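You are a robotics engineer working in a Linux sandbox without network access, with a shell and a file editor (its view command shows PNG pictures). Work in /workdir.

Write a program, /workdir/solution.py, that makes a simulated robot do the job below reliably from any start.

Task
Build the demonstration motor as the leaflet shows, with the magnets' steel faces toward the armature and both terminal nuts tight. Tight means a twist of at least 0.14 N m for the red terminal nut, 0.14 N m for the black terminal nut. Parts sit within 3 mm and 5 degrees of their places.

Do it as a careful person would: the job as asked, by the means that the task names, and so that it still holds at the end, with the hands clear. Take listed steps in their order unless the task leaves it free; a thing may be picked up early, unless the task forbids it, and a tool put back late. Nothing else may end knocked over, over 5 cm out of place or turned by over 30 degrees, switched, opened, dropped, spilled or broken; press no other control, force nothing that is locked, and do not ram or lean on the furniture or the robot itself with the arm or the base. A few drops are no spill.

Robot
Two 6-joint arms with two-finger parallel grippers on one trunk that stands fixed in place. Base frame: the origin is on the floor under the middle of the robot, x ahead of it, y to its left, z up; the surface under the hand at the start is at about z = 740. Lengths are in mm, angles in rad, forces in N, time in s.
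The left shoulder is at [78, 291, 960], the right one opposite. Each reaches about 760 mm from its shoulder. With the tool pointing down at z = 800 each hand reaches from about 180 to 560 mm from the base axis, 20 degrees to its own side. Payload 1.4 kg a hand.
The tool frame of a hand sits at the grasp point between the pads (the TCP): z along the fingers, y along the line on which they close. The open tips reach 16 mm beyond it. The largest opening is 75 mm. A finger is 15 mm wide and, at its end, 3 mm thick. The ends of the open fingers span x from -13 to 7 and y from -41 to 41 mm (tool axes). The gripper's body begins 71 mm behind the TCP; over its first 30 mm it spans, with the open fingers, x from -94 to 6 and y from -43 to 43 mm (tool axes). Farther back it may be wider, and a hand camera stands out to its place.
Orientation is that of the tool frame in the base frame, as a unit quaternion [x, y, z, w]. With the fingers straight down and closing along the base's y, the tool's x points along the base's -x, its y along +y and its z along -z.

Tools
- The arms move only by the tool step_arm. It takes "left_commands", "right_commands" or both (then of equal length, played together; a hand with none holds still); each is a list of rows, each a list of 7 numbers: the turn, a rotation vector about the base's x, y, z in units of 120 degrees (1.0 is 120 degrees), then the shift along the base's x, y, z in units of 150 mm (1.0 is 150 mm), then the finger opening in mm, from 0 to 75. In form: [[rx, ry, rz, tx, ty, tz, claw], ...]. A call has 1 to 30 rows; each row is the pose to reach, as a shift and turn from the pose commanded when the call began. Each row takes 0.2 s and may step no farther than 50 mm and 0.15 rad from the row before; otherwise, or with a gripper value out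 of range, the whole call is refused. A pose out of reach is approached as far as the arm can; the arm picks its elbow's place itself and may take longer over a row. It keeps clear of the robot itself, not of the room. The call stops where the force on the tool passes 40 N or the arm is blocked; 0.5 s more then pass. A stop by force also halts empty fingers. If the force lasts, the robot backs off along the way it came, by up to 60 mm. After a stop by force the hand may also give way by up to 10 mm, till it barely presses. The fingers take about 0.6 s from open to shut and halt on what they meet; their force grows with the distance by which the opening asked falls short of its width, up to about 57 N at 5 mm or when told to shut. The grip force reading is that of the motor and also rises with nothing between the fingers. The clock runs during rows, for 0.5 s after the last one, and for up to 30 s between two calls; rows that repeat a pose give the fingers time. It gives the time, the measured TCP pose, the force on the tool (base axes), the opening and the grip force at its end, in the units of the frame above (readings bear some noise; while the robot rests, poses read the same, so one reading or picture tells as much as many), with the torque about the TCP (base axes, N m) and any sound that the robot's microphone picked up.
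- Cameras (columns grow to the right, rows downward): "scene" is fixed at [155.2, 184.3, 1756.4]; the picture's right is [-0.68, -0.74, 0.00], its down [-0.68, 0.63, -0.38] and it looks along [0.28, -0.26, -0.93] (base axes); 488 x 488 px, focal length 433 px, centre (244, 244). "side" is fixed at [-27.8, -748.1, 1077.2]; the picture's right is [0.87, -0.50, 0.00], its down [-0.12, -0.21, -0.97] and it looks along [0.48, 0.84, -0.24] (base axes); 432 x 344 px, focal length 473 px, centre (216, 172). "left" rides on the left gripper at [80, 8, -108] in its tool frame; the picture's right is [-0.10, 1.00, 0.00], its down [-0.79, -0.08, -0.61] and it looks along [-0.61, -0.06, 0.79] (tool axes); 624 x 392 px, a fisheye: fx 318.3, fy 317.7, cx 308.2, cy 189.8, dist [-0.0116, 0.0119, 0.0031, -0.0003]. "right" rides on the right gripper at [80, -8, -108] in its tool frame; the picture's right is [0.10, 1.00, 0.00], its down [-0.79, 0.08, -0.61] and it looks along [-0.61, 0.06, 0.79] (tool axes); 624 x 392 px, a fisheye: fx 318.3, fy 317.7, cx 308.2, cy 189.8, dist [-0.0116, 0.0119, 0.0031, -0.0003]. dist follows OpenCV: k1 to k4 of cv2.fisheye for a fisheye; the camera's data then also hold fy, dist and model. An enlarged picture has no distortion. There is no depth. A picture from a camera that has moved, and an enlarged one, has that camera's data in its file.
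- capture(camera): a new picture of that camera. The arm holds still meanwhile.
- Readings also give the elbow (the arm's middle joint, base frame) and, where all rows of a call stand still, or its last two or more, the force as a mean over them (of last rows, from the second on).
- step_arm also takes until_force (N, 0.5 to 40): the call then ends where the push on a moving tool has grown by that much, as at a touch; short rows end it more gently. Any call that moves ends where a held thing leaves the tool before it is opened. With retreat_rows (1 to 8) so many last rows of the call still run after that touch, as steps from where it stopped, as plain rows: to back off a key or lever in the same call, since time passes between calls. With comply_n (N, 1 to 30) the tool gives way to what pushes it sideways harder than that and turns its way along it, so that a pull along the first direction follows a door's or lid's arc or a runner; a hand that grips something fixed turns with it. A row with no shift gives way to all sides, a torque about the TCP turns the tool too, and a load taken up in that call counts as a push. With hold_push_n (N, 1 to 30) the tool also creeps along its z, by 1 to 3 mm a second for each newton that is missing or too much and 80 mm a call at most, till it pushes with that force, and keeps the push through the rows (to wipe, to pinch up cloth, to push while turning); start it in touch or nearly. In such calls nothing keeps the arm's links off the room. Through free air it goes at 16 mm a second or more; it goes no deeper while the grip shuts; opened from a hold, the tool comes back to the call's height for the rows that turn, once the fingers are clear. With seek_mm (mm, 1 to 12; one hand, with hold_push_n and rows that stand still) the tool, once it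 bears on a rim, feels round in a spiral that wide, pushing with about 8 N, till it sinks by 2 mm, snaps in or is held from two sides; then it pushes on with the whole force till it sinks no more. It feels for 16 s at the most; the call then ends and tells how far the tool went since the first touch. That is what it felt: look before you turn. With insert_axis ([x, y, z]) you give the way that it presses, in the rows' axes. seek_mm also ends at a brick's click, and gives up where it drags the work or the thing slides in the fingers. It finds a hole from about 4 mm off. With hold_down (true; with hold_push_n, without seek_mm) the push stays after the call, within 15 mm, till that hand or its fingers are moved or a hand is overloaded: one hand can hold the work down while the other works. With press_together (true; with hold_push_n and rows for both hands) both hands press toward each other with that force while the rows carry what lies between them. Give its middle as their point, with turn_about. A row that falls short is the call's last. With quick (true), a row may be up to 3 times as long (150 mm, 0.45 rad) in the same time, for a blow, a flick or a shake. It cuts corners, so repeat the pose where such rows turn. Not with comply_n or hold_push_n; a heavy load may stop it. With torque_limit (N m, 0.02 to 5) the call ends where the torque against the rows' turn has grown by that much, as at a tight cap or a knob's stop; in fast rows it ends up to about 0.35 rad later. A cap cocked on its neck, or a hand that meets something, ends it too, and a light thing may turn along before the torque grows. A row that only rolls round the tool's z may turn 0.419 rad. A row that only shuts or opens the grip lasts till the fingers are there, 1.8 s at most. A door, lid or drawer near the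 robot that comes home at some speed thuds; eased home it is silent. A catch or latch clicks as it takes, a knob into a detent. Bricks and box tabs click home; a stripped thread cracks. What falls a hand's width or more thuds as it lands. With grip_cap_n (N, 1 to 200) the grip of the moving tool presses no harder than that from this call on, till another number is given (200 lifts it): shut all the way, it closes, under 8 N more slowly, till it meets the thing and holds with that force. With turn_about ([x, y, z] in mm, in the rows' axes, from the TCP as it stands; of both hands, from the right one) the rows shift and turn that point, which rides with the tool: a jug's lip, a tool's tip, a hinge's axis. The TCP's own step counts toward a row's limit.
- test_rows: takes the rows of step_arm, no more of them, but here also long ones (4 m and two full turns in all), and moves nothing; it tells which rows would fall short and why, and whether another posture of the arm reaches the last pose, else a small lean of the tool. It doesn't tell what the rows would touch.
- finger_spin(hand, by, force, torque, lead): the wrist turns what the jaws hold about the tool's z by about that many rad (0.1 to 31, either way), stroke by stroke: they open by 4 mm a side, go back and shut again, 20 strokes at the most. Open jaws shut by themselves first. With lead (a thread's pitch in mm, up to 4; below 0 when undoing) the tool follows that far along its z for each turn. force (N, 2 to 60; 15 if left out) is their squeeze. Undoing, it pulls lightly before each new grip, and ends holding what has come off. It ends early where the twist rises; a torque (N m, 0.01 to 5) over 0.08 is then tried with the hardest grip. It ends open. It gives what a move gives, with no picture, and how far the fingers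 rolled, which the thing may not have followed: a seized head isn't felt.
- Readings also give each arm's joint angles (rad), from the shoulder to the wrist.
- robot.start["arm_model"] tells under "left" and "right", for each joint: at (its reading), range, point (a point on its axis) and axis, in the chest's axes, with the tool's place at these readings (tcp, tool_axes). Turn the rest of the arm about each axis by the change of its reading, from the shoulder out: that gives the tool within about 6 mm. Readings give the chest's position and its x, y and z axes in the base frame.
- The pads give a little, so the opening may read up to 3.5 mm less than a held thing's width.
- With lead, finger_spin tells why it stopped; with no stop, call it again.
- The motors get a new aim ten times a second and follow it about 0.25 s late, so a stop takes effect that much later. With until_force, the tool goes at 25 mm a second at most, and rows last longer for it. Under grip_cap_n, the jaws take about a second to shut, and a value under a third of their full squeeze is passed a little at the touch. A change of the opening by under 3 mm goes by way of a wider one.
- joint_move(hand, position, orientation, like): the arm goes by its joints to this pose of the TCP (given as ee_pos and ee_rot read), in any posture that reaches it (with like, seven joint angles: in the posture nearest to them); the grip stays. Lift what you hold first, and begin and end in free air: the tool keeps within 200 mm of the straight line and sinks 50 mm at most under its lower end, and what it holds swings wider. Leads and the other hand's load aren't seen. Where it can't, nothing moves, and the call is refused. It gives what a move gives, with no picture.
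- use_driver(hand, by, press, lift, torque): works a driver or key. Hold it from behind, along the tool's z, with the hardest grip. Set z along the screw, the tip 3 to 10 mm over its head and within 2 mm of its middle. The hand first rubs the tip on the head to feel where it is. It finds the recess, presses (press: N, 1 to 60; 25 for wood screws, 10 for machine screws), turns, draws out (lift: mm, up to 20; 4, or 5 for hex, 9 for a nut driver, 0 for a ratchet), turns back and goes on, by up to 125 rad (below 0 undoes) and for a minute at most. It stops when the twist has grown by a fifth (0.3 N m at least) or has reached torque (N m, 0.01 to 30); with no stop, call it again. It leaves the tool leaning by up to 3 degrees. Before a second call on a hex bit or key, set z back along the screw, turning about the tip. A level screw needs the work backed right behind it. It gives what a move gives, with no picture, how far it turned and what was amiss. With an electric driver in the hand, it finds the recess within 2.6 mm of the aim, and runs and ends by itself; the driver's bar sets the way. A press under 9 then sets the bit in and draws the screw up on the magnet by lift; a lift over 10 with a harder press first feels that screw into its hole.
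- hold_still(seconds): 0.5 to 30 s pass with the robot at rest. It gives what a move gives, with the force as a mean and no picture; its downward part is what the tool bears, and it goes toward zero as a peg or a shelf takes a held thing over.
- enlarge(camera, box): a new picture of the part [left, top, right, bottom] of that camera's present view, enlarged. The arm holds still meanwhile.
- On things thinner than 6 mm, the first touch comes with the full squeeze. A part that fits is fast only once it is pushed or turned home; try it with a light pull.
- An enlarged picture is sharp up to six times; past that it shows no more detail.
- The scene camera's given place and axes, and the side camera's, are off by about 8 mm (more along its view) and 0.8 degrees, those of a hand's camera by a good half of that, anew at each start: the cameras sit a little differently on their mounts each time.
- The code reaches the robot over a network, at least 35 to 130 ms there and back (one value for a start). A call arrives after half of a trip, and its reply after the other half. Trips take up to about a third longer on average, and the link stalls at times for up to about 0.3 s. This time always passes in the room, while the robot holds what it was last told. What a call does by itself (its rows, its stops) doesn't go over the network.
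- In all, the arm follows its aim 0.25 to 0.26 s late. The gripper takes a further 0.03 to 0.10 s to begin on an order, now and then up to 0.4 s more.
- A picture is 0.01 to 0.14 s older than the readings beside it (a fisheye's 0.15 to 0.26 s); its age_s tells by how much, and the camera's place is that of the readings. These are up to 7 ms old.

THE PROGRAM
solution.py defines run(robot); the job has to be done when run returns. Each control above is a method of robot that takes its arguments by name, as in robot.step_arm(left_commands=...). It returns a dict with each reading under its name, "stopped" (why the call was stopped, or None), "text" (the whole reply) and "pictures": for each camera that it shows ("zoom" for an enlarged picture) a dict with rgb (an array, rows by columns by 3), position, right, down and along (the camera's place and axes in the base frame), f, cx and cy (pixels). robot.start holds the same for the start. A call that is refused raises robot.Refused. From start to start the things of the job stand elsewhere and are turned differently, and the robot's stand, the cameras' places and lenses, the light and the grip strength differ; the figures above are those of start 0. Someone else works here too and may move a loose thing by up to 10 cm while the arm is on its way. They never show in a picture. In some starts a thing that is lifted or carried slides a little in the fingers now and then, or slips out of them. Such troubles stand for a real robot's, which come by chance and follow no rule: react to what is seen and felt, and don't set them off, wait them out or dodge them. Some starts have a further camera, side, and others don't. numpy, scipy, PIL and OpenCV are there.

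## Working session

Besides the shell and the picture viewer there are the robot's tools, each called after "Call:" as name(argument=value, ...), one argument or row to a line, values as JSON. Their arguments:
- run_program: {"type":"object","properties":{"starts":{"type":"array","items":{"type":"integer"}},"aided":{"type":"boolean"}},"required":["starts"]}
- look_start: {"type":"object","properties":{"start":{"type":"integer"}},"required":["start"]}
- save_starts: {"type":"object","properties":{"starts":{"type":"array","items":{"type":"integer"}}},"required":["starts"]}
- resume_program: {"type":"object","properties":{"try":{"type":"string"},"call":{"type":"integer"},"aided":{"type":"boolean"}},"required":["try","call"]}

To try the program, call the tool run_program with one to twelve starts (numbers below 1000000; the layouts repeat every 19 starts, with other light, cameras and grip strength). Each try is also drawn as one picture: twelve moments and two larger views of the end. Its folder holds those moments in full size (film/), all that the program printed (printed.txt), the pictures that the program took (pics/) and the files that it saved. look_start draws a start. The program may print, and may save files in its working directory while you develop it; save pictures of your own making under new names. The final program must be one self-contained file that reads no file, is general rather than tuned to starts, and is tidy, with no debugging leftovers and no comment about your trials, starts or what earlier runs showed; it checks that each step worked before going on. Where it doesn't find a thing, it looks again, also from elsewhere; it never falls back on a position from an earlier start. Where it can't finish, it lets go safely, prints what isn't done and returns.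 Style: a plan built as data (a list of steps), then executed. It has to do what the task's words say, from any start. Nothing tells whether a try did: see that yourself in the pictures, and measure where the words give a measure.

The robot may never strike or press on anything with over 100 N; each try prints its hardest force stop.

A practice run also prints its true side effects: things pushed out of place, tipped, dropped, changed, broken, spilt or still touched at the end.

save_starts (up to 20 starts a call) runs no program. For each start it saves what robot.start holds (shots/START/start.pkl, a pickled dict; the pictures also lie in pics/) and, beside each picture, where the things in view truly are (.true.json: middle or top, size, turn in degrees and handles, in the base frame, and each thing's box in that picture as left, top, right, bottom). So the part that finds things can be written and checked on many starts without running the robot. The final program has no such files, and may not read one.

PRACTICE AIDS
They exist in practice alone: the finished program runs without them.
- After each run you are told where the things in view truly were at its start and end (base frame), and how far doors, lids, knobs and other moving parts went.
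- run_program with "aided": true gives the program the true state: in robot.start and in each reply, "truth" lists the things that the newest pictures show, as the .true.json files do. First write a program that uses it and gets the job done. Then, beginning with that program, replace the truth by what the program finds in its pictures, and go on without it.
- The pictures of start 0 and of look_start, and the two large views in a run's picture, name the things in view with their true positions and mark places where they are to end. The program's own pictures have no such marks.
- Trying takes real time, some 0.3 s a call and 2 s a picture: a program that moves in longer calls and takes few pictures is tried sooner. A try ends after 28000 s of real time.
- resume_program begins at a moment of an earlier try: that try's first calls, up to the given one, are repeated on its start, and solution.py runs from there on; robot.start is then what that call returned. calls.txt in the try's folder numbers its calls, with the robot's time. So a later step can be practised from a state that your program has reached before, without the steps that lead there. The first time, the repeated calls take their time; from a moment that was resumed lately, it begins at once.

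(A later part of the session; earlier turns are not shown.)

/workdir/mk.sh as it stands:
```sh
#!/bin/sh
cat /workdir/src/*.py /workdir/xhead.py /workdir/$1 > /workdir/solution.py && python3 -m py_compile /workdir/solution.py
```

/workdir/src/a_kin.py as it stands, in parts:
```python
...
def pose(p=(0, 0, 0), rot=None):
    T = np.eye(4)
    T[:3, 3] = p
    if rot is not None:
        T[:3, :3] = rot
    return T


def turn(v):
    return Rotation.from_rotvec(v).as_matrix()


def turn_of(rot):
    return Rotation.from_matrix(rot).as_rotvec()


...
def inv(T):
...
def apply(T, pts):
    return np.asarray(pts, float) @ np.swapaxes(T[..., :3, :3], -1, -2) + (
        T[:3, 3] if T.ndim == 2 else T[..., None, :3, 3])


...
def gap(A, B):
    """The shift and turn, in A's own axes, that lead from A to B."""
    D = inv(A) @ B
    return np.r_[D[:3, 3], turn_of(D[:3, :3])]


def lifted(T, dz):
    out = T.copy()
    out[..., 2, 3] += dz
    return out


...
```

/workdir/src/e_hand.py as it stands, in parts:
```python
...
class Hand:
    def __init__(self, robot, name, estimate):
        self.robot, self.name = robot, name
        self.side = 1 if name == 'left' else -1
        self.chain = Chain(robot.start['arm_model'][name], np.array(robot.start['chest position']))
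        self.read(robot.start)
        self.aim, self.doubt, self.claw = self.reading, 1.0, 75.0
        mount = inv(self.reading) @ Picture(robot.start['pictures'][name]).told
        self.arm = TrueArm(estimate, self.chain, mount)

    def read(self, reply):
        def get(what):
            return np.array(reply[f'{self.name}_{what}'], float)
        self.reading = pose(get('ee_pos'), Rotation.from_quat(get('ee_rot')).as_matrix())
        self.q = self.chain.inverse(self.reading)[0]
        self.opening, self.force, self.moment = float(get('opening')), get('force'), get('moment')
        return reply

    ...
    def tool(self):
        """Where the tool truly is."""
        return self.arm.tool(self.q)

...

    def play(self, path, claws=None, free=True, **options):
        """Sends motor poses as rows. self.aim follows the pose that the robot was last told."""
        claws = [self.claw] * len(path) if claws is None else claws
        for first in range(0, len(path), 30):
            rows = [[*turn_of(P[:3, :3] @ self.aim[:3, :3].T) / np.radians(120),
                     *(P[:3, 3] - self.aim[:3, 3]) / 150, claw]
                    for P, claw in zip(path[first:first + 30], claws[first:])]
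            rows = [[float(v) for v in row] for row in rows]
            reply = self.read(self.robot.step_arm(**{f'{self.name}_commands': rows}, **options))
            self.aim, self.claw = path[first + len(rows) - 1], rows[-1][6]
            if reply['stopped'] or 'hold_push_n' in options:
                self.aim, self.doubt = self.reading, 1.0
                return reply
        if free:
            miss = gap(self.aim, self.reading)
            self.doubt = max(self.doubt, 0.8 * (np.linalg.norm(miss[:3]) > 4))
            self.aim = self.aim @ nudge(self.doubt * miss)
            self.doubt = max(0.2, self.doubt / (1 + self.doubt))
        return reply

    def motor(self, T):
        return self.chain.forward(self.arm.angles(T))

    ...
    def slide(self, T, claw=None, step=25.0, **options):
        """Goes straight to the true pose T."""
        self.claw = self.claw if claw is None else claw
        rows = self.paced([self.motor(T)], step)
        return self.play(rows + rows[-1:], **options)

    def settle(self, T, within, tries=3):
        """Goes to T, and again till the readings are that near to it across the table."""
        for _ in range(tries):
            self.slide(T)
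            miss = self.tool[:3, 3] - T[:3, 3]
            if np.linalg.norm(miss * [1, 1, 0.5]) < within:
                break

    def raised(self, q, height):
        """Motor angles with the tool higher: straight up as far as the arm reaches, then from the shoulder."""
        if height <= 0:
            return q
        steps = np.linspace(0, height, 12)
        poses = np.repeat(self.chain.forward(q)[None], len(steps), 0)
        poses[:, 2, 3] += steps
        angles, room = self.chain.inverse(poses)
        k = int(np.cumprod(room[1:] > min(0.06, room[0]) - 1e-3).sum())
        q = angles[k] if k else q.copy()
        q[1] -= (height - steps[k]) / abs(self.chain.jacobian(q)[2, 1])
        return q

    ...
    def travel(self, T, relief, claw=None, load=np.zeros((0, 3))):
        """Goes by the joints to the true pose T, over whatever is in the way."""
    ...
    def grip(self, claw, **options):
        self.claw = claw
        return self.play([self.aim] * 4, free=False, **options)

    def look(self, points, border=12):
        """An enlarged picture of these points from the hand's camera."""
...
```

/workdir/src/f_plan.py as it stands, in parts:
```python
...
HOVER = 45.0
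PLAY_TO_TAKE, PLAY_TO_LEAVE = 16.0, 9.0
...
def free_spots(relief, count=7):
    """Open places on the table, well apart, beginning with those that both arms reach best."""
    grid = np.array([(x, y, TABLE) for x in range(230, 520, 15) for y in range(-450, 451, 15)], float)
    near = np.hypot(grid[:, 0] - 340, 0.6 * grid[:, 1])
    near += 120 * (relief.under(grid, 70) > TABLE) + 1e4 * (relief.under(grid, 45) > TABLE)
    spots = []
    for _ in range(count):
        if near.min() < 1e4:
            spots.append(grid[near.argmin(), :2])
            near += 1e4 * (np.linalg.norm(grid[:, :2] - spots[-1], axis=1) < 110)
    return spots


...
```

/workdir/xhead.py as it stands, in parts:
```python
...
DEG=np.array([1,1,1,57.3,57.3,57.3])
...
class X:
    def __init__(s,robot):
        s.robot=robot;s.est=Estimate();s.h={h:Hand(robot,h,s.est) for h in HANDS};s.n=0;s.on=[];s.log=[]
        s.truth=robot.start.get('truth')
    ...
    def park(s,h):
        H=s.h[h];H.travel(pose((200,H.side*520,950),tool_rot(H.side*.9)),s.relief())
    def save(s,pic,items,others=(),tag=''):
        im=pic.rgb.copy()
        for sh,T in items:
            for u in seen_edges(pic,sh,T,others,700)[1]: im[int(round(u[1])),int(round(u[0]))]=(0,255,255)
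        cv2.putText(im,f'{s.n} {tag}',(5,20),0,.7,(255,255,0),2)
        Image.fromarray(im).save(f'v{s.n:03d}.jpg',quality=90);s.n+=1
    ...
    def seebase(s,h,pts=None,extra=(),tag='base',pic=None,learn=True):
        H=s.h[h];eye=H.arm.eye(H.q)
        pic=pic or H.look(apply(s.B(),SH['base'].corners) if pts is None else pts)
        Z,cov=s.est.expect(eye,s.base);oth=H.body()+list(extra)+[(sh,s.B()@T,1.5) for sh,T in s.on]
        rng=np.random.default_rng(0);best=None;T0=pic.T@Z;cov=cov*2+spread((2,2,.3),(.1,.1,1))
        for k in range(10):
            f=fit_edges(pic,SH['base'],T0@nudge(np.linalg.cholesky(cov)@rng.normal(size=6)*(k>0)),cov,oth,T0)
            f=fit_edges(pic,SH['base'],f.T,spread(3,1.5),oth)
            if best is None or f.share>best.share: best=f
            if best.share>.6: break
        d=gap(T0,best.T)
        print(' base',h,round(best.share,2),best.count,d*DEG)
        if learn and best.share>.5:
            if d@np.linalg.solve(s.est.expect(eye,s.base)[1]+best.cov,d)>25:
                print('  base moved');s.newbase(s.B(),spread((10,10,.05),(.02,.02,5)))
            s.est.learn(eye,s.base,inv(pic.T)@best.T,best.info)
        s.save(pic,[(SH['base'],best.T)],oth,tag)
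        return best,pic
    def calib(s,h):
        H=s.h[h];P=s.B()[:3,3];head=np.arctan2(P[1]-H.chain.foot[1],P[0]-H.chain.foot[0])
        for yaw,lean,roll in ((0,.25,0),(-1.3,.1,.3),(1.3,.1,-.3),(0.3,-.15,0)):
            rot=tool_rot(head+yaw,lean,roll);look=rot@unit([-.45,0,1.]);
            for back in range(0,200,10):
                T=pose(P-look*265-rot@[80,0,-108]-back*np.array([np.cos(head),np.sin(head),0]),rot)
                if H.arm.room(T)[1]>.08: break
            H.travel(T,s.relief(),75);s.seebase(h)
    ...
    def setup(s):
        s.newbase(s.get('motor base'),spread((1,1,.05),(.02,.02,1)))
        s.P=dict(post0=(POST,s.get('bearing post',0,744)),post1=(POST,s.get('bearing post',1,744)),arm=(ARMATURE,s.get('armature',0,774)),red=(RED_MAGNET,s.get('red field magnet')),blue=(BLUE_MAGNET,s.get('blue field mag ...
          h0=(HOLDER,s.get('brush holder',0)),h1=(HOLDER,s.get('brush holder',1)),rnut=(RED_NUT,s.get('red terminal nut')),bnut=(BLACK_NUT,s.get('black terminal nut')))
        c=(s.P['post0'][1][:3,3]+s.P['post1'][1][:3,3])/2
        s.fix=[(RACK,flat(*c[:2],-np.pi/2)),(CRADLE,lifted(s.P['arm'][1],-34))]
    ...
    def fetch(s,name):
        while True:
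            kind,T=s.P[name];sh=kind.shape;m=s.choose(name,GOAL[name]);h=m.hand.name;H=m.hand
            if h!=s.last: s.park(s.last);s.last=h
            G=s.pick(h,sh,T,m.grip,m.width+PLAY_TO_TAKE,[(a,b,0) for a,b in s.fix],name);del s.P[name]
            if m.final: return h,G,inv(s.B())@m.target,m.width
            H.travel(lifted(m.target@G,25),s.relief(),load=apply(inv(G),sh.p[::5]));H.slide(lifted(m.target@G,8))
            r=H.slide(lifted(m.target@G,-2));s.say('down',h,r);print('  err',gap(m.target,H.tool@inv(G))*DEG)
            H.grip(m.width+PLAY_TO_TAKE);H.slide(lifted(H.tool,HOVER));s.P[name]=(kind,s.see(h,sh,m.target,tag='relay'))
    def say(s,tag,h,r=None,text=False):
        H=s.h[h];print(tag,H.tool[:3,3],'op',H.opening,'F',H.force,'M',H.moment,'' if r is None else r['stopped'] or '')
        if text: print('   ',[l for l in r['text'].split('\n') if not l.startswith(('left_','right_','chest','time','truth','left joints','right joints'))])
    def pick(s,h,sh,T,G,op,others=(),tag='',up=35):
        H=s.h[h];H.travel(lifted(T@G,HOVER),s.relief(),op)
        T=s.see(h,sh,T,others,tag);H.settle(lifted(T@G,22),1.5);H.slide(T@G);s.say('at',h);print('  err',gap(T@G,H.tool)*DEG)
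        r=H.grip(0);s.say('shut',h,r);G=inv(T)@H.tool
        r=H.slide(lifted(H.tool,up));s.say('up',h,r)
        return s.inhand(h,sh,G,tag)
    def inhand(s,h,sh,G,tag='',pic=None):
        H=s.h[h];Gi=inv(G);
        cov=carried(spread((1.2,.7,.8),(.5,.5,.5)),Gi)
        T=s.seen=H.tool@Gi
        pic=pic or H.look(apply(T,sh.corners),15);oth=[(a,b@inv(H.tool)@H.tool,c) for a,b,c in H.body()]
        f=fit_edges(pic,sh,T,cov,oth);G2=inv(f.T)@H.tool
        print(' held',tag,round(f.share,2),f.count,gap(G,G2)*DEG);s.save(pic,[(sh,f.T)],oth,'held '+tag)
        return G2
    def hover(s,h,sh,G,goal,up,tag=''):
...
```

View /workdir/pics/m.png

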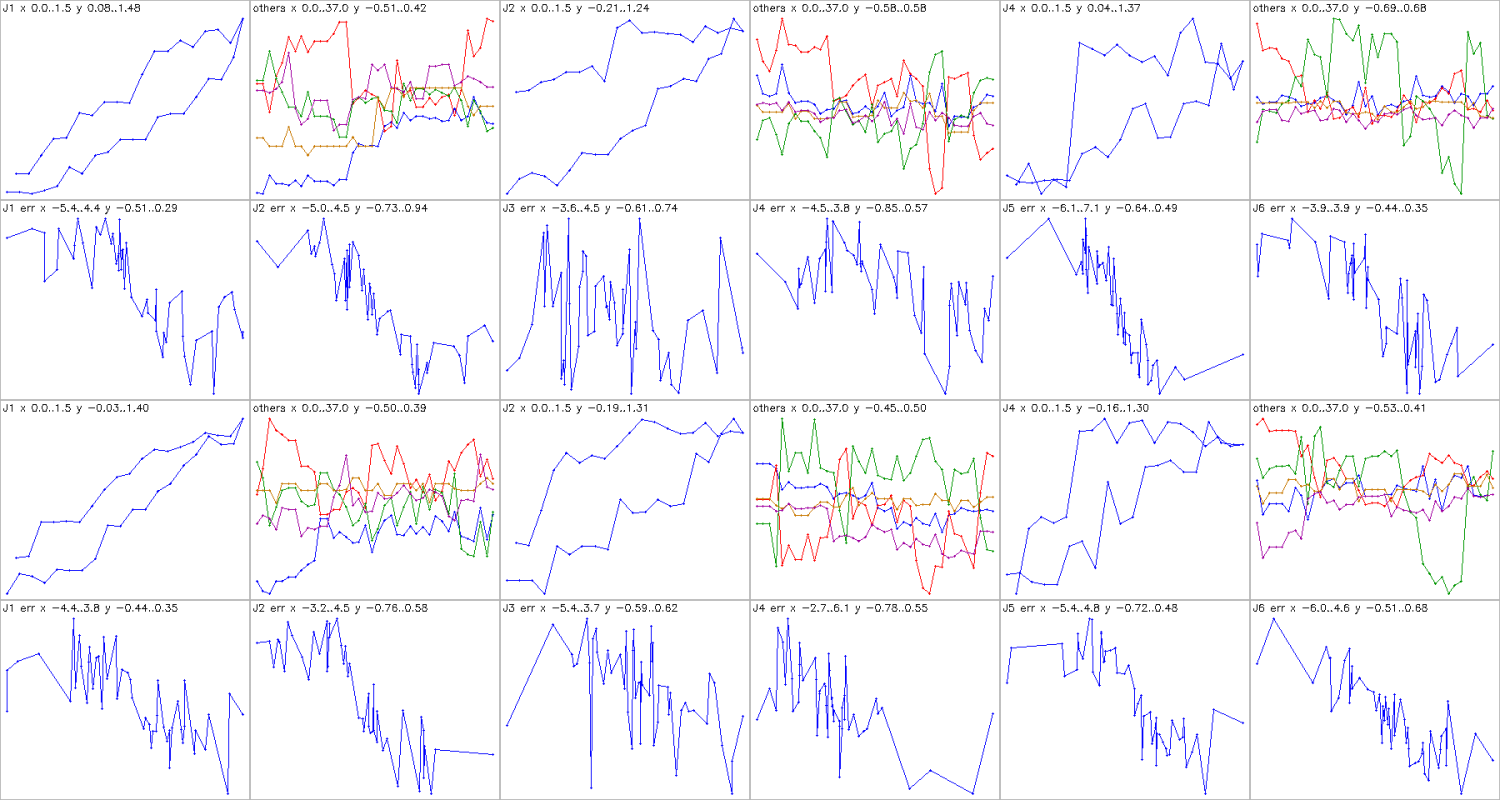

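```bash
cd /workdir
python3 - <<'E'
s=open('src/e_hand.py').read()
a=s.index("    def play(");b=s.index("    def motor")
s=s[:a]+'''    def rows(self, path, claws):
        return [[float(v) for v in (*turn_of(P[:3, :3] @ self.aim[:3, :3].T) / np.radians(120),
                                    *(P[:3, 3] - self.aim[:3, 3]) / 150, claw)] for P, claw in zip(path, claws)]

    def play(self, path, claws=None, free=True, **options):
        """Sends motor poses as rows. self.aim follows the pose that the robot was last told."""
        claws = [self.claw] * len(path) if claws is None else claws
        for first in range(0, len(path), 30):
            rows = self.rows(path[first:first + 30], claws[first:])
            reply = self.read(self.robot.step_arm(**{f'{self.name}_commands': rows}, **options))
            self.aim, self.claw = path[first + len(rows) - 1], rows[-1][6]
            if reply['stopped'] or 'hold_push_n' in options:
                print('STOP', reply['stopped'])
                self.aim = self.reading
                return reply
        if free and np.linalg.norm(gap(self.aim, self.reading)[:3]) > 10:
            print('RESYNC', gap(self.aim, self.reading)[:3])
            self.aim = self.reading
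        return reply

'''+s[b:]
s=s.replace("self.aim, self.doubt, self.claw = self.reading, 1.0, 75.0","self.aim, self.claw = self.reading, 75.0")
s=s.replace("return self.play(rows + rows[-1:], **options)","return self.play(rows + rows[-1:], **options)")
a=s.index("    def settle(");b=s.index("    def raised")
s=s[:a]+'''    def descend(self, T, heights, step=4.0):
        """Comes down to T by way of these heights above it, making up at each for how the arm trails."""
        trim = np.zeros(3)
        for height in heights:
            self.slide(pose(trim) @ lifted(T, height), step=step)
            trim += lifted(T, height)[:3, 3] - self.tool[:3, 3]
        return trim

'''+s[b:]
open('src/e_hand.py','w').write(s)
s=open('src/f_plan.py').read()
s=s.replace("range(230, 520, 15)","range(280, 520, 15)");open('src/f_plan.py','w').write(s)
s=open('xhead.py').read()
s=s.replace("H.settle(lifted(T@G,22),1.5);H.slide(T@G)","H.descend(T@G,(20,0))")
s=s.replace("H.slide(lifted(m.target@G,8))\n            r=H.slide(lifted(m.target@G,-2));s.say('down',h,r)","H.descend(m.target@G,(10,-1));s.say('down',h)")
s=s.replace("H.travel(lifted(m.target@G,25)","H.travel(lifted(m.target@G,30)")
s=s.replace("        print(' base',h,","        if not s.quiet: print(' base',h,").replace("        print(' held',tag","        if not s.quiet: print(' held',tag").replace("s.on=[];","s.on=[];s.quiet=False;")
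s=s.replace("    def save(s,pic,items,others=(),tag=''):\n","    def save(s,pic,items,others=(),tag=''):\n        if s.quiet: return\n")
s+='''
def relook(x,h,sh,G,goal):
    H=x.h[h];P=H.tool@inv(G);pic=H.look(np.vstack([apply(P,sh.corners),apply(x.B()@goal,[[a,b,10] for a in(-55,55) for b in(-55,55)])]),5)
    G=x.inhand(h,sh,G,'',pic);f,_=x.seebase(h,extra=[(sh,H.tool@inv(G),2)],pic=pic,learn=False)
    return G,f.T
'''
open('xhead.py','w').write(s)
E
cat > x6.py <<'E'
def run(robot):
    x=X(robot);x.setup();rng=np.random.default_rng(1);out=[]
    for h,o in (('right','left'),('left','right')):
        x.park(o);x.calib(h)
    x.last='left'
    for name,up in (('post1',12),('red',8),('h1',22.5),('bnut',9.5)):
        sh=x.P[name][0].shape;h,G,goal,w=x.fetch(name);H=x.h[h]
        G,B=x.hover(h,sh,G,goal,up+10,name);G0=G
        key=np.array([0,-14.1,0]) if name=='h1' else np.zeros(3)
        c=apply(goal,key)+[0,0,up]
        trim=np.zeros(3)
        def at(dx,dy,dz,tilt=(0,0,0)): return pose(trim)@B@pose((dx,dy,dz))@pose(c,turn(tilt))@pose(-c)@lifted(goal,up)@G
        def where(): return apply(inv(B)@H.tool@inv(G),key)-c
        def go(pts): return H.play([H.motor(at(*p)) for p in pts],free=False)
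        def attempt(v,k):
            nonlocal G,B,trim
            tilt=np.zeros(3);off=np.zeros(2);z0=4.
            if v=='tilt':
                s=np.array([1,np.sign(c[1]+1e-3)]);tilt=np.radians([-7*s[1],5*s[0],0]);off=-s*(1.5 if up<13 and name!='bnut' else .8);z0=6.
            H.slide(at(*off,16,tilt));H.slide(at(*off,z0,tilt),step=1.5)
            x.quiet=True;G,B=relook(x,h,sh,G0,goal);x.quiet=False
            a=where();trim=trim-B[:3,:3]@((a-[*off,z0])*[.8,.8,.8])
            if v=='plain': go([(0,0,z) for z in np.linspace(3.3,-6,20)])
            if v=='dither':
                go([(0,0,z) for z in np.linspace(3.3,-1,7)]+[(3*s*np.cos(s*17),3*s*np.sin(s*17),-1-5*s) for s in np.arange(1,22)/21]+[(0,0,-6)]*2)
            if v=='tilt':
                go([(*off,z,tilt) for z in np.linspace(5,-2,8)]+[(*(off+s*5.5*t),-2-2*t,tilt) for t in np.arange(1,9)/8]+[(*(off+s*5.5),-4-2*t,tilt*(1-t)) for t in np.arange(1,9)/8]+[(*(off+s*5.5)*(1-t),-6,tilt*0) for t in np.arange(1,7)/6])
            b=where();ok=b[2]<-2.2
            print(name,v.ljust(6),'IN ' if ok else '-- ',(a-[*off,z0]).round(1),b.round(1),'G',(gap(G0,G)*DEG).round(1),H.opening)
            if H.opening<3: raise RuntimeError('lost')
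            return ok
        for v in ('plain','dither','tilt'):
            for k in range(6): attempt(v,k)
        for k in range(20):
            if attempt('dither',k): break
        go([(0,0,z) for z in np.linspace(-6,-up,12)])
        for dz in (0,-5,-10): go([(0,0,dz-up)]*4);print(' push',dz,where()+[0,0,up],H.force)
        go([(0,0,-up+4)]*3)
        r=H.grip(w+PLAY_TO_LEAVE);x.say('open',h,r)
        r=H.slide(lifted(H.tool,HOVER))
        x.on.append((sh,goal))
    x.park(x.last)
E
./mk.sh x6.py
```

```text
(no output)
```

Call:
run_program(
  starts=[7],
  aided=true,
)

```text
start 7: the program ran to its end; ended at 1032 s after 441 calls; force stops 0; side effects: none; picture: runs/014_start7/film.png
truly, at the start (base frame, mm): motor base middle [398.0, -11.0, 760.0], turned 4.0 degrees; armature middle [640.0, 165.0, 774.0], turned -90.0 degrees; bearing post middle [520.0, 180.0, 771.0], turned -90.0 degrees; red field magnet middle [508.0, -272.0, 770.0], turned -46.0 degrees; brush holder middle [618.0, -187.0, 762.0], turned -8.0 degrees; bearing post middle [520.0, 120.0, 771.0], turned -90.0 degrees; blue field magnet middle [396.0, -314.0, 770.0], turned -153.0 degrees; brush holder middle [559.0, -122.0, 762.0], turned 11.0 degrees; red terminal nut middle [551.0, -209.0, 747.0], turned 174.0 degrees; black terminal nut middle [474.0, -136.0, 747.0], turned -135.0 degrees
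truly, at the end (base frame, mm): motor base middle [405.0, -15.0, 760.0], turned 4.0 degrees; armature middle [640.0, 165.0, 774.0], turned -90.0 degrees; bearing post middle [341.0, -19.0, 777.0], turned -176.0 degrees; red field magnet middle [385.0, -48.0, 783.0], turned 4.0 degrees; brush holder middle [618.0, -187.0, 762.0], turned -8.0 degrees; bearing post middle [520.0, 120.0, 771.0], turned -90.0 degrees; blue field magnet middle [396.0, -314.0, 770.0], turned -153.0 degrees; brush holder middle [436.0, 19.0, 781.0], turned -176.0 degrees; red terminal nut middle [551.0, -209.0, 747.0], turned 174.0 degrees; black terminal nut middle [435.0, 34.0, 784.0], turned 93.0 degrees; feeder deck middle [285.0, 910.0, 785.0], turned -90.0 degrees
[-0.3  0.8 -3.6] G [-0.1 -0.2 -0.5  0.   0.1  0. ] 18.3
RESYNC [ 2.17  2.11 11.58]
bnut plain  --  [ 0.3 -0.9  6.5] [1.2 1.5 0.4] G [ 0.  -0.2 -0.6 -0.1 -0.2  0. ] 18.3
RESYNC [ -2.4   -2.45 -16.3 ]
bnut plain  --  [2.7 1.2 9.5] [ 0.6  0.2 -1.3] G [ 0.1 -0.1 -0.8  0.1 -0.1  0. ] 18.3
RESYNC [ -1.23  -0.18 -10.22]
bnut plain  --  [-0.8  3.1 -3.3] [-0.3  1.1 -1.1] G [-0.  -0.2 -0.5  0.  -0.3  0. ] 18.3
bnut plain  IN  [-0.6 -0.1 -7.9] [-0.5 -0.1 -4.2] G [ 0.1 -0.1 -0.7  0.1 -0.2  0. ] 18.3
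RESYNC [-1.03  1.39 13.1 ]
bnut dither IN  [-0.7 -0.1 -7.8] [-1.1  0.8 -4.4] G [ 0.  -0.1 -0.6  0.1 -0.1  0. ] 18.3
RESYNC [ 2.36  3.84 15.19]
bnut dither --  [-1.2 -0.1 -7.3] [ 3.5 -4.3 15.1] G [-0.4 -0.2 -0.2  0.   0.1  0. ] 18.2
RESYNC [ -0.88  -1.3  -12.05]
bnut dither --  [ 0.6 -3.9 24.2] [-0.6 -3.6 -0.9] G [ 0.2 -0.1 -1.3  0.1  0.4 -0. ] 18.2
bnut dither --  [-1.3 -3.8 -3.3] [-0.4 -2.7  0.3] G [-0.3 -0.2 -0.6 -0.   0.2  0. ] 18.2
RESYNC [ 2.59 -6.25 -7.83]
bnut dither --  [-0.8 -3.2 -2.4] [ 0.6 -0.5  0.1] G [-0.5 -0.2 -0.3 -0.   0.1  0. ] 18.2
bnut dither IN  [ 0.1  9.  -7.2] [ 1.6  5.3 -3.6] G [-0.3 -0.2 -0.6 -0.   0.3  0. ] 18.2
RESYNC [-2.29  5.66  9.18]
bnut tilt   IN  [ 1.5  0.9 -1.1] [ 4.8  1.6 -3.6] G [-0.2 -0.2 -0.7  0.1  0.4  0. ] 18.2
bnut tilt   IN  [ 0.8 -2.5  5.4] [-1.3  0.4 -3.9] G [ 0.  -0.2 -1.   0.1  0.2  0. ] 18.3
RESYNC [-4.33  8.03 11.09]
bnut tilt   --  [-2.1  0.3 -7.6] [0.6 3.2 1. ] G [-1.8 -0.3  0.7  0.1  0.5  0. ] 18.3
bnut tilt   --  [ 1.3 21.5  2.6] [ 5.  -8.8 -0.4] G [-2.  -0.3  0.7 -0.   0.3  0. ] 18.3
RESYNC [  4.88  -9.57 -11.18]
bnut tilt   IN  [ -6.2 -12.6   4.6] [10.1 -3.2 -7.8] G [-0.1 -0.1 -1.6  0.2  0.   0. ] 18.3
bnut tilt   --  [ 6.5 -5.5  1.6] [ 3.6 -0.8 -0.6] G [ 0.1 -0.2 -1.8  0.1 -0.1  0. ] 18.3
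bnut dither --  [ 2.   0.7 -1.9] [-0.4 -3.7  0. ] G [-0.3 -0.1 -1.3  0.2  0.1  0. ] 18.3
bnut dither --  [-1.3 -4.   1. ] [ 1.2 -1.9  0.3] G [-0.5 -0.2 -1.   0.3  0.   0. ] 18.3
bnut dither --  [-2.3 -0.3 -0.4] [ 3.1 -1.2  0.5] G [-0.5 -0.2 -1.1  0.3  0.   0. ] 18.2
bnut dither --  [ 1.6  0.6 -1.6] [ 2.1 -0.8  0. ] G [-0.2 -0.2 -1.4  0.2  0.1  0. ] 18.2
bnut dither --  [0.9 0.9 0.9] [ 2.2 -1.9  0.1] G [-0.3 -0.2 -1.3  0.3  0.   0. ] 18.2
bnut dither IN  [ 0.7 -0.9  2.2] [-1.  -0.2 -4. ] G [-0.2 -0.2 -1.3  0.1 -0.2  0. ] 18.2
 push 0 [-0.63  0.    5.41] [ 1.5 -0.9  3.3]
 push -5 [-0.52  0.1   5.12] [ 0.  -0.2  3.9]
 push -10 [-0.2   0.27  4.82] [-0.4 -0.2  6.4]
open [433.92  33.57 799.15] op 28.5 F [0.2 0.2 0.7] M [-0.01  0.05 -0.03]
```

```bash
cd /workdir; cut -c1-130 runs/014_start7/printed.txt | grep -v '^ base\|^  err\|^at \|^ see\|^ held\|^shut\|^up ' | sed 's/G \[.*\]//' | head -105
```

```text
choose post1 left final cost 0.21 z [ 0.    0.26 -0.97] [-0.   -3.55 42.4 ] w 7.9
  part vs goal [-1.78 -1.36 23.14  0.42  0.08  0.6 ]
post1 plain  --  [-0.7  0.8  0.2] [-0.7  0.4  0. ]  7.8
post1 plain  IN  [0.1 0.2 1.2] [-0.1 -0.5 -5.2]  7.8
post1 plain  IN  [ 0.2 -1.4 -0. ] [ 0.2 -0.  -5.5]  7.8
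post1 plain  --  [-0.5  0.4  0.5] [-0.3  1.  -0.2]  7.8
post1 plain  IN  [ 0.2 -0.3 -0.9] [ 0.  -0.5 -5.6]  7.8
post1 plain  IN  [-0.3  0.6  1.3] [-0.5 -0.6 -6.1]  7.8
post1 dither IN  [ 0.2 -0.4 -0.1] [ 1.  -0.2 -8.2]  7.8
post1 dither IN  [-0.5  0.3  0.5] [ 0.4 -0.4 -7.5]  7.8
post1 dither IN  [-0.3 -0.  -1.6] [ 0.1 -0.8 -6.9]  7.8
post1 dither IN  [-0.1  1.3  0.3] [ 0.6 -0.6 -7.4]  7.8
post1 dither IN  [ 0.2 -0.4  0.2] [-0.1 -0.5 -8.2]  7.8
post1 dither IN  [ 0.2 -1.3  0.6] [-0.3 -0.7 -7.6]  7.8
post1 tilt   IN  [ 0.7 -0.5 -0.1] [-1.  -1.2 -7.1]  7.8
post1 tilt   IN  [ 0.9  0.9 -0.2] [-1.3 -1.3 -7.6]  7.8
post1 tilt   IN  [-1.5  0.3  0.5] [-1.2 -1.5 -7.4]  7.8
post1 tilt   IN  [ 0.3  1.2 -0.5] [-0.9 -0.9 -8.2]  7.8
post1 tilt   IN  [ 0.  -2.2  0.5] [-0.7 -1.2 -7.2]  7.8
post1 tilt   IN  [-0.1  1.1 -0.1] [-0.8 -1.1 -7.5]  7.8
post1 dither IN  [-0.1 -0.6 -0.2] [ 1.3  0.2 -7.2]  7.8
 push 0 [ 0.14 -0.31  0.82] [ 0.6 -0.5  0.9]
 push -5 [-0.08 -0.59  0.42] [ 0.7 -0.8  4.3]
 push -10 [ 0.13 -0.41  0.12] [0.8 0.1 6.7]
open [333.4  -13.57 792.92] op 16.5 F [ 0.4  0.  -0.9] M [-0.02  0.01 -0.01] 
choose red right final cost 0.02 z [ 0.  0. -1.] [-0. -1. 52.] w 35.6
RESYNC [ 2.95  1.16 12.15]
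RESYNC [ -0.15  -2.26 -12.09]
  part vs goal [ 2.07  1.48 29.95  1.61 -0.22 -0.37]
red plain  --  [-0.4 -0.9 -1.1] [-1.1  1.   0.5]  35.6
RESYNC [ 2.28  2.9  10.16]
red plain  --  [2.3 4.2 5.6] [ 1.3  0.2 -2. ]  35.6
RESYNC [-2.37 -2.93 -9.57]
red plain  IN  [1.7 0.4 7.1] [-1.3  1.  -8.4]  35.6
red plain  IN  [ 0.1  0.1 -9.4] [-0.7  0.9 -7.8]  35.6
red plain  --  [-3.5 -2.3 -2.4] [-1.3 -0.6 -0.1]  35.6
red plain  --  [-0.9 -0.6  0.9] [-1.4 -0.8  0.6]  35.6
RESYNC [ 1.44  3.15 10.81]
red dither --  [0.  0.5 3.5] [3.7 3.7 0.4]  35.6
RESYNC [ -3.18  -1.98 -10.64]
red dither --  [4.  3.3 6.9] [-1.3 -2.1 -0.2]  35.6
red dither --  [-3.  -3.2 -3.7] [-2.6 -2.9  0. ]  35.6
red dither --  [-0.7 -1.2 -3.6] [-0.4 -1.   0.2]  35.6
red dither IN  [ 0.  -1.  -3.6] [-0.3 -0.3 -6.8]  35.6
RESYNC [ 1.78  2.36 11.4 ]
red dither --  [3.4 0.7 4. ] [ 1.7 -0.2 -0.9]  35.6
RESYNC [ -1.67  -1.25 -10.73]
red tilt   --  [1.2 0.5 7.2] [-4.   1.9 -1. ]  35.6
red tilt   --  [-2.3 -0.7 -6. ] [-2.8  1.4  0.3]  35.6
red tilt   IN  [-1.1  1.  -4. ] [-1.1  1.9 -8.3]  35.6
red tilt   IN  [ 1.2 -0.6  0.1] [-1.3  2.7 -8.6]  35.6
red tilt   IN  [-1.8 -2.1 -2.5] [-1.5  1.8 -7. ]  35.6
red tilt   IN  [-0.4 -0.4 -3. ] [-1.1  2.5 -3.5]  35.6
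red dither IN  [0.5 2.1 3.2] [-1.2  1.1 -8.5]  35.6
 push 0 [-0.03  0.63 -0.36] [-0.1 -0.1 -2. ]
 push -5 [ 0.52  0.79 -0.83] [-0.5 -0.1  0.9]
 push -10 [ 0.22  0.92 -1.23] [-0.2  1.6  3.5]
open [380.05 -46.74 806.59] op 44.8 F [ 0.4  0.4 -0.8] M [ 0.03 -0.02 -0.04] 
choose h1 right [ 340. -165.  740.] cost 4.73 z [ 0.5   0.   -0.87] [-5.87  0.   19.16] w 46.0
down [ 337.51 -168.02  761.11] op 45.6 F [-1.4 -0.3  5.2] M [0.   0.13 0.06] 
choose h1 right final cost 0.91 z [ 0.   -0.26 -0.97] [-0.    9.55 22.9 ] w 16.0
  part vs goal [-3.34  1.33 37.08  0.26  0.62 -0.48]
h1 plain  IN  [ 2.7 -0.1  4.5] [-0.4 -1.3 -6. ]  14.9
h1 plain  --  [-1.3 -1.2 -1.4] [ 1.1  1.8 -0.5]  14.9
h1 plain  --  [ 0.1 -0.1 -0.9] [ 1.4  1.1 -0.6]  14.9
h1 plain  IN  [0.9 0.8 2.7] [-0.9 -0.6 -6.4]  14.9
h1 plain  IN  [-0.   0.1 -1.5] [ 0.2  0.4 -3.9]  14.9
h1 plain  IN  [0.5 0.4 1.7] [-1.2  1.  -6. ]  14.9
h1 dither IN  [ 0.7  0.4 -0.6] [ 0.1  0.1 -7.2]  14.9
h1 dither IN  [-0.7 -0.7 -0.6] [-0.9 -0.3 -9.8]  14.9
h1 dither IN  [0.3 0.2 1.3] [-0.2 -0.3 -9.7]  14.9
h1 dither IN  [-1.3 -1.  -2.1] [-0.1  0.4 -7.9]  14.9
h1 dither --  [0.4 0.2 1.2] [2.5 3.7 0. ]  14.9
h1 dither IN  [1.1 0.9 1.4] [ 0.   0.4 -8.1]  14.9
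h1 tilt   IN  [-2.  -0.2 -2.8] [ -0.1  -2.1 -12.3]  14.9
h1 tilt   IN  [1.1 0.8 0.5] [ -0.8  -1.9 -12.1]  14.9
h1 tilt   --  [-1.2 -1.1 -3.8] [ 5.3  3.6 -0.5]  14.9
h1 tilt   IN  [0.6 1.5 2.9] [ -0.2  -2.6 -12.4]  14.9
h1 tilt   IN  [-0.6 -0.2 -0. ] [ -0.6  -2.4 -10.7]  14.9
h1 tilt   --  [-0.1 -0.9 -0.7] [ 5.9  3.7 -0.2]  14.9
h1 dither IN  [2.1 2.1 3.6] [-0.2 -1.4 -9.4]  14.9
 push 0 [-0.71 -0.62  0.66] [-0.3  0.2  2.1]
 push -5 [-0.37 -0.85  0.46] [-0.9 -0.9  3.2]
 push -10 [-0.39 -0.71  0.24] [-0.2 -0.2  4.7]
open [432.12  14.76 783.27] op 24.6 F [-0.4 -0.8  0. ] M [-0.01 -0.01  0.  ] 
choose bnut right [340. 135. 740.] cost 3.26 z [-0.18 -0.18 -0.97] [ 1.15  1.15 19.42] w 19.6
down [338.59 136.23 760.57] op 18.6 F [0.7 0.4 1.6] M [-0.01  0.07  0.05] 
choose bnut left final cost 0.42 z [ 0.  0. -1.] [ 0.   0.  19.5] w 19.6
  part vs goal [ 3.64 -2.26 23.06 -0.05  0.41  0.67]
bnut plain  IN  [ 0.3 -0.2  3.5] [-0.8  0.3 -3.7]  18.3
bnut plain  IN  [ 0.3 -1.8 -1.4] [-0.3  0.8 -3.6]  18.3
RESYNC [ 2.17  2.11 11.58]
bnut plain  --  [ 0.3 -0.9  6.5] [1.2 1.5 0.4]  18.3
RESYNC [ -2.4   -2.45 -16.3 ]
bnut plain  --  [2.7 1.2 9.5] [ 0.6  0.2 -1.3]  18.3
RESYNC [ -1.23  -0.18 -10.22]
bnut plain  --  [-0.8  3.1 -3.3] [-0.3  1.1 -1.1]  18.3
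bnut plain  IN  [-0.6 -0.1 -7.9] [-0.5 -0.1 -4.2]  18.3
RESYNC [-1.03  1.39 13.1 ]
bnut dither IN  [-0.7 -0.1 -7.8] [-1.1  0.8 -4.4]  18.3
RESYNC [ 2.36  3.84 15.19]
bnut dither --  [-1.2 -0.1 -7.3] [ 3.5 -4.3 15.1]  18.2
RESYNC [ -0.88  -1.3  -12.05]
bnut dither --  [ 0.6 -3.9 24.2] [-0.6 -3.6 -0.9]  18.2
bnut dither --  [-1.3 -3.8 -3.3] [-0.4 -2.7  0.3]  18.2
```

```bash
cd /workdir; ls; ls src; wc -l src/*.py x*.py; cat mk.sh
```

```text
__pycache__
an4.py
an7.py
cal.pkl
cal1.py
cal2.py
cal3.py
cal4.py
cal5.py
cal7.pkl
dev.py
exp1.py
exp2.py
exp3.py
exp4.py
exp7.py
exphead.py
fing.py
fing2.py
geo.py
lay.py
mk.sh
mont.py
parts1.py
pics
rect.py
runs
shots
solution.py
src
start0
t1.py
vm.py
x5.py
x6.py
xhead.py
a_kin.py
b_shape.py
c_parts.py
d_calib.py
d_relief.py
e_hand.py
f_plan.py
  157 src/a_kin.py
  288 src/b_shape.py
  171 src/c_parts.py
  133 src/d_calib.py
   37 src/d_relief.py
  151 src/e_hand.py
   85 src/f_plan.py
   16 x5.py
   42 x6.py
  115 xhead.py
 1195 total
#!/bin/sh
cat /workdir/src/*.py /workdir/xhead.py /workdir/$1 > /workdir/solution.py && python3 -m py_compile /workdir/solution.py
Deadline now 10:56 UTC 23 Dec
Run 012: magnet pocket 8 deep OK. seek_mm=9 (push 6) seated magnet 2/3 from 2-3mm off. Dead band systematic (reversal up->down: +2-3mm outward, z lag 3.5). Vertical stiffness ~0.4N/mm. Left arm would not go down at (230,0) (keeps clear of robot) -> use test_rows / model the stand. Post left the fingers during many taps/spirals (cause unknown).
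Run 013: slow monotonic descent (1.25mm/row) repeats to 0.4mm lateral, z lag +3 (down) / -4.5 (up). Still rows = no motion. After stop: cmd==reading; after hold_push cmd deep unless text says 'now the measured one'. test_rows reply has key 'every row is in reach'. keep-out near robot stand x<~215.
```

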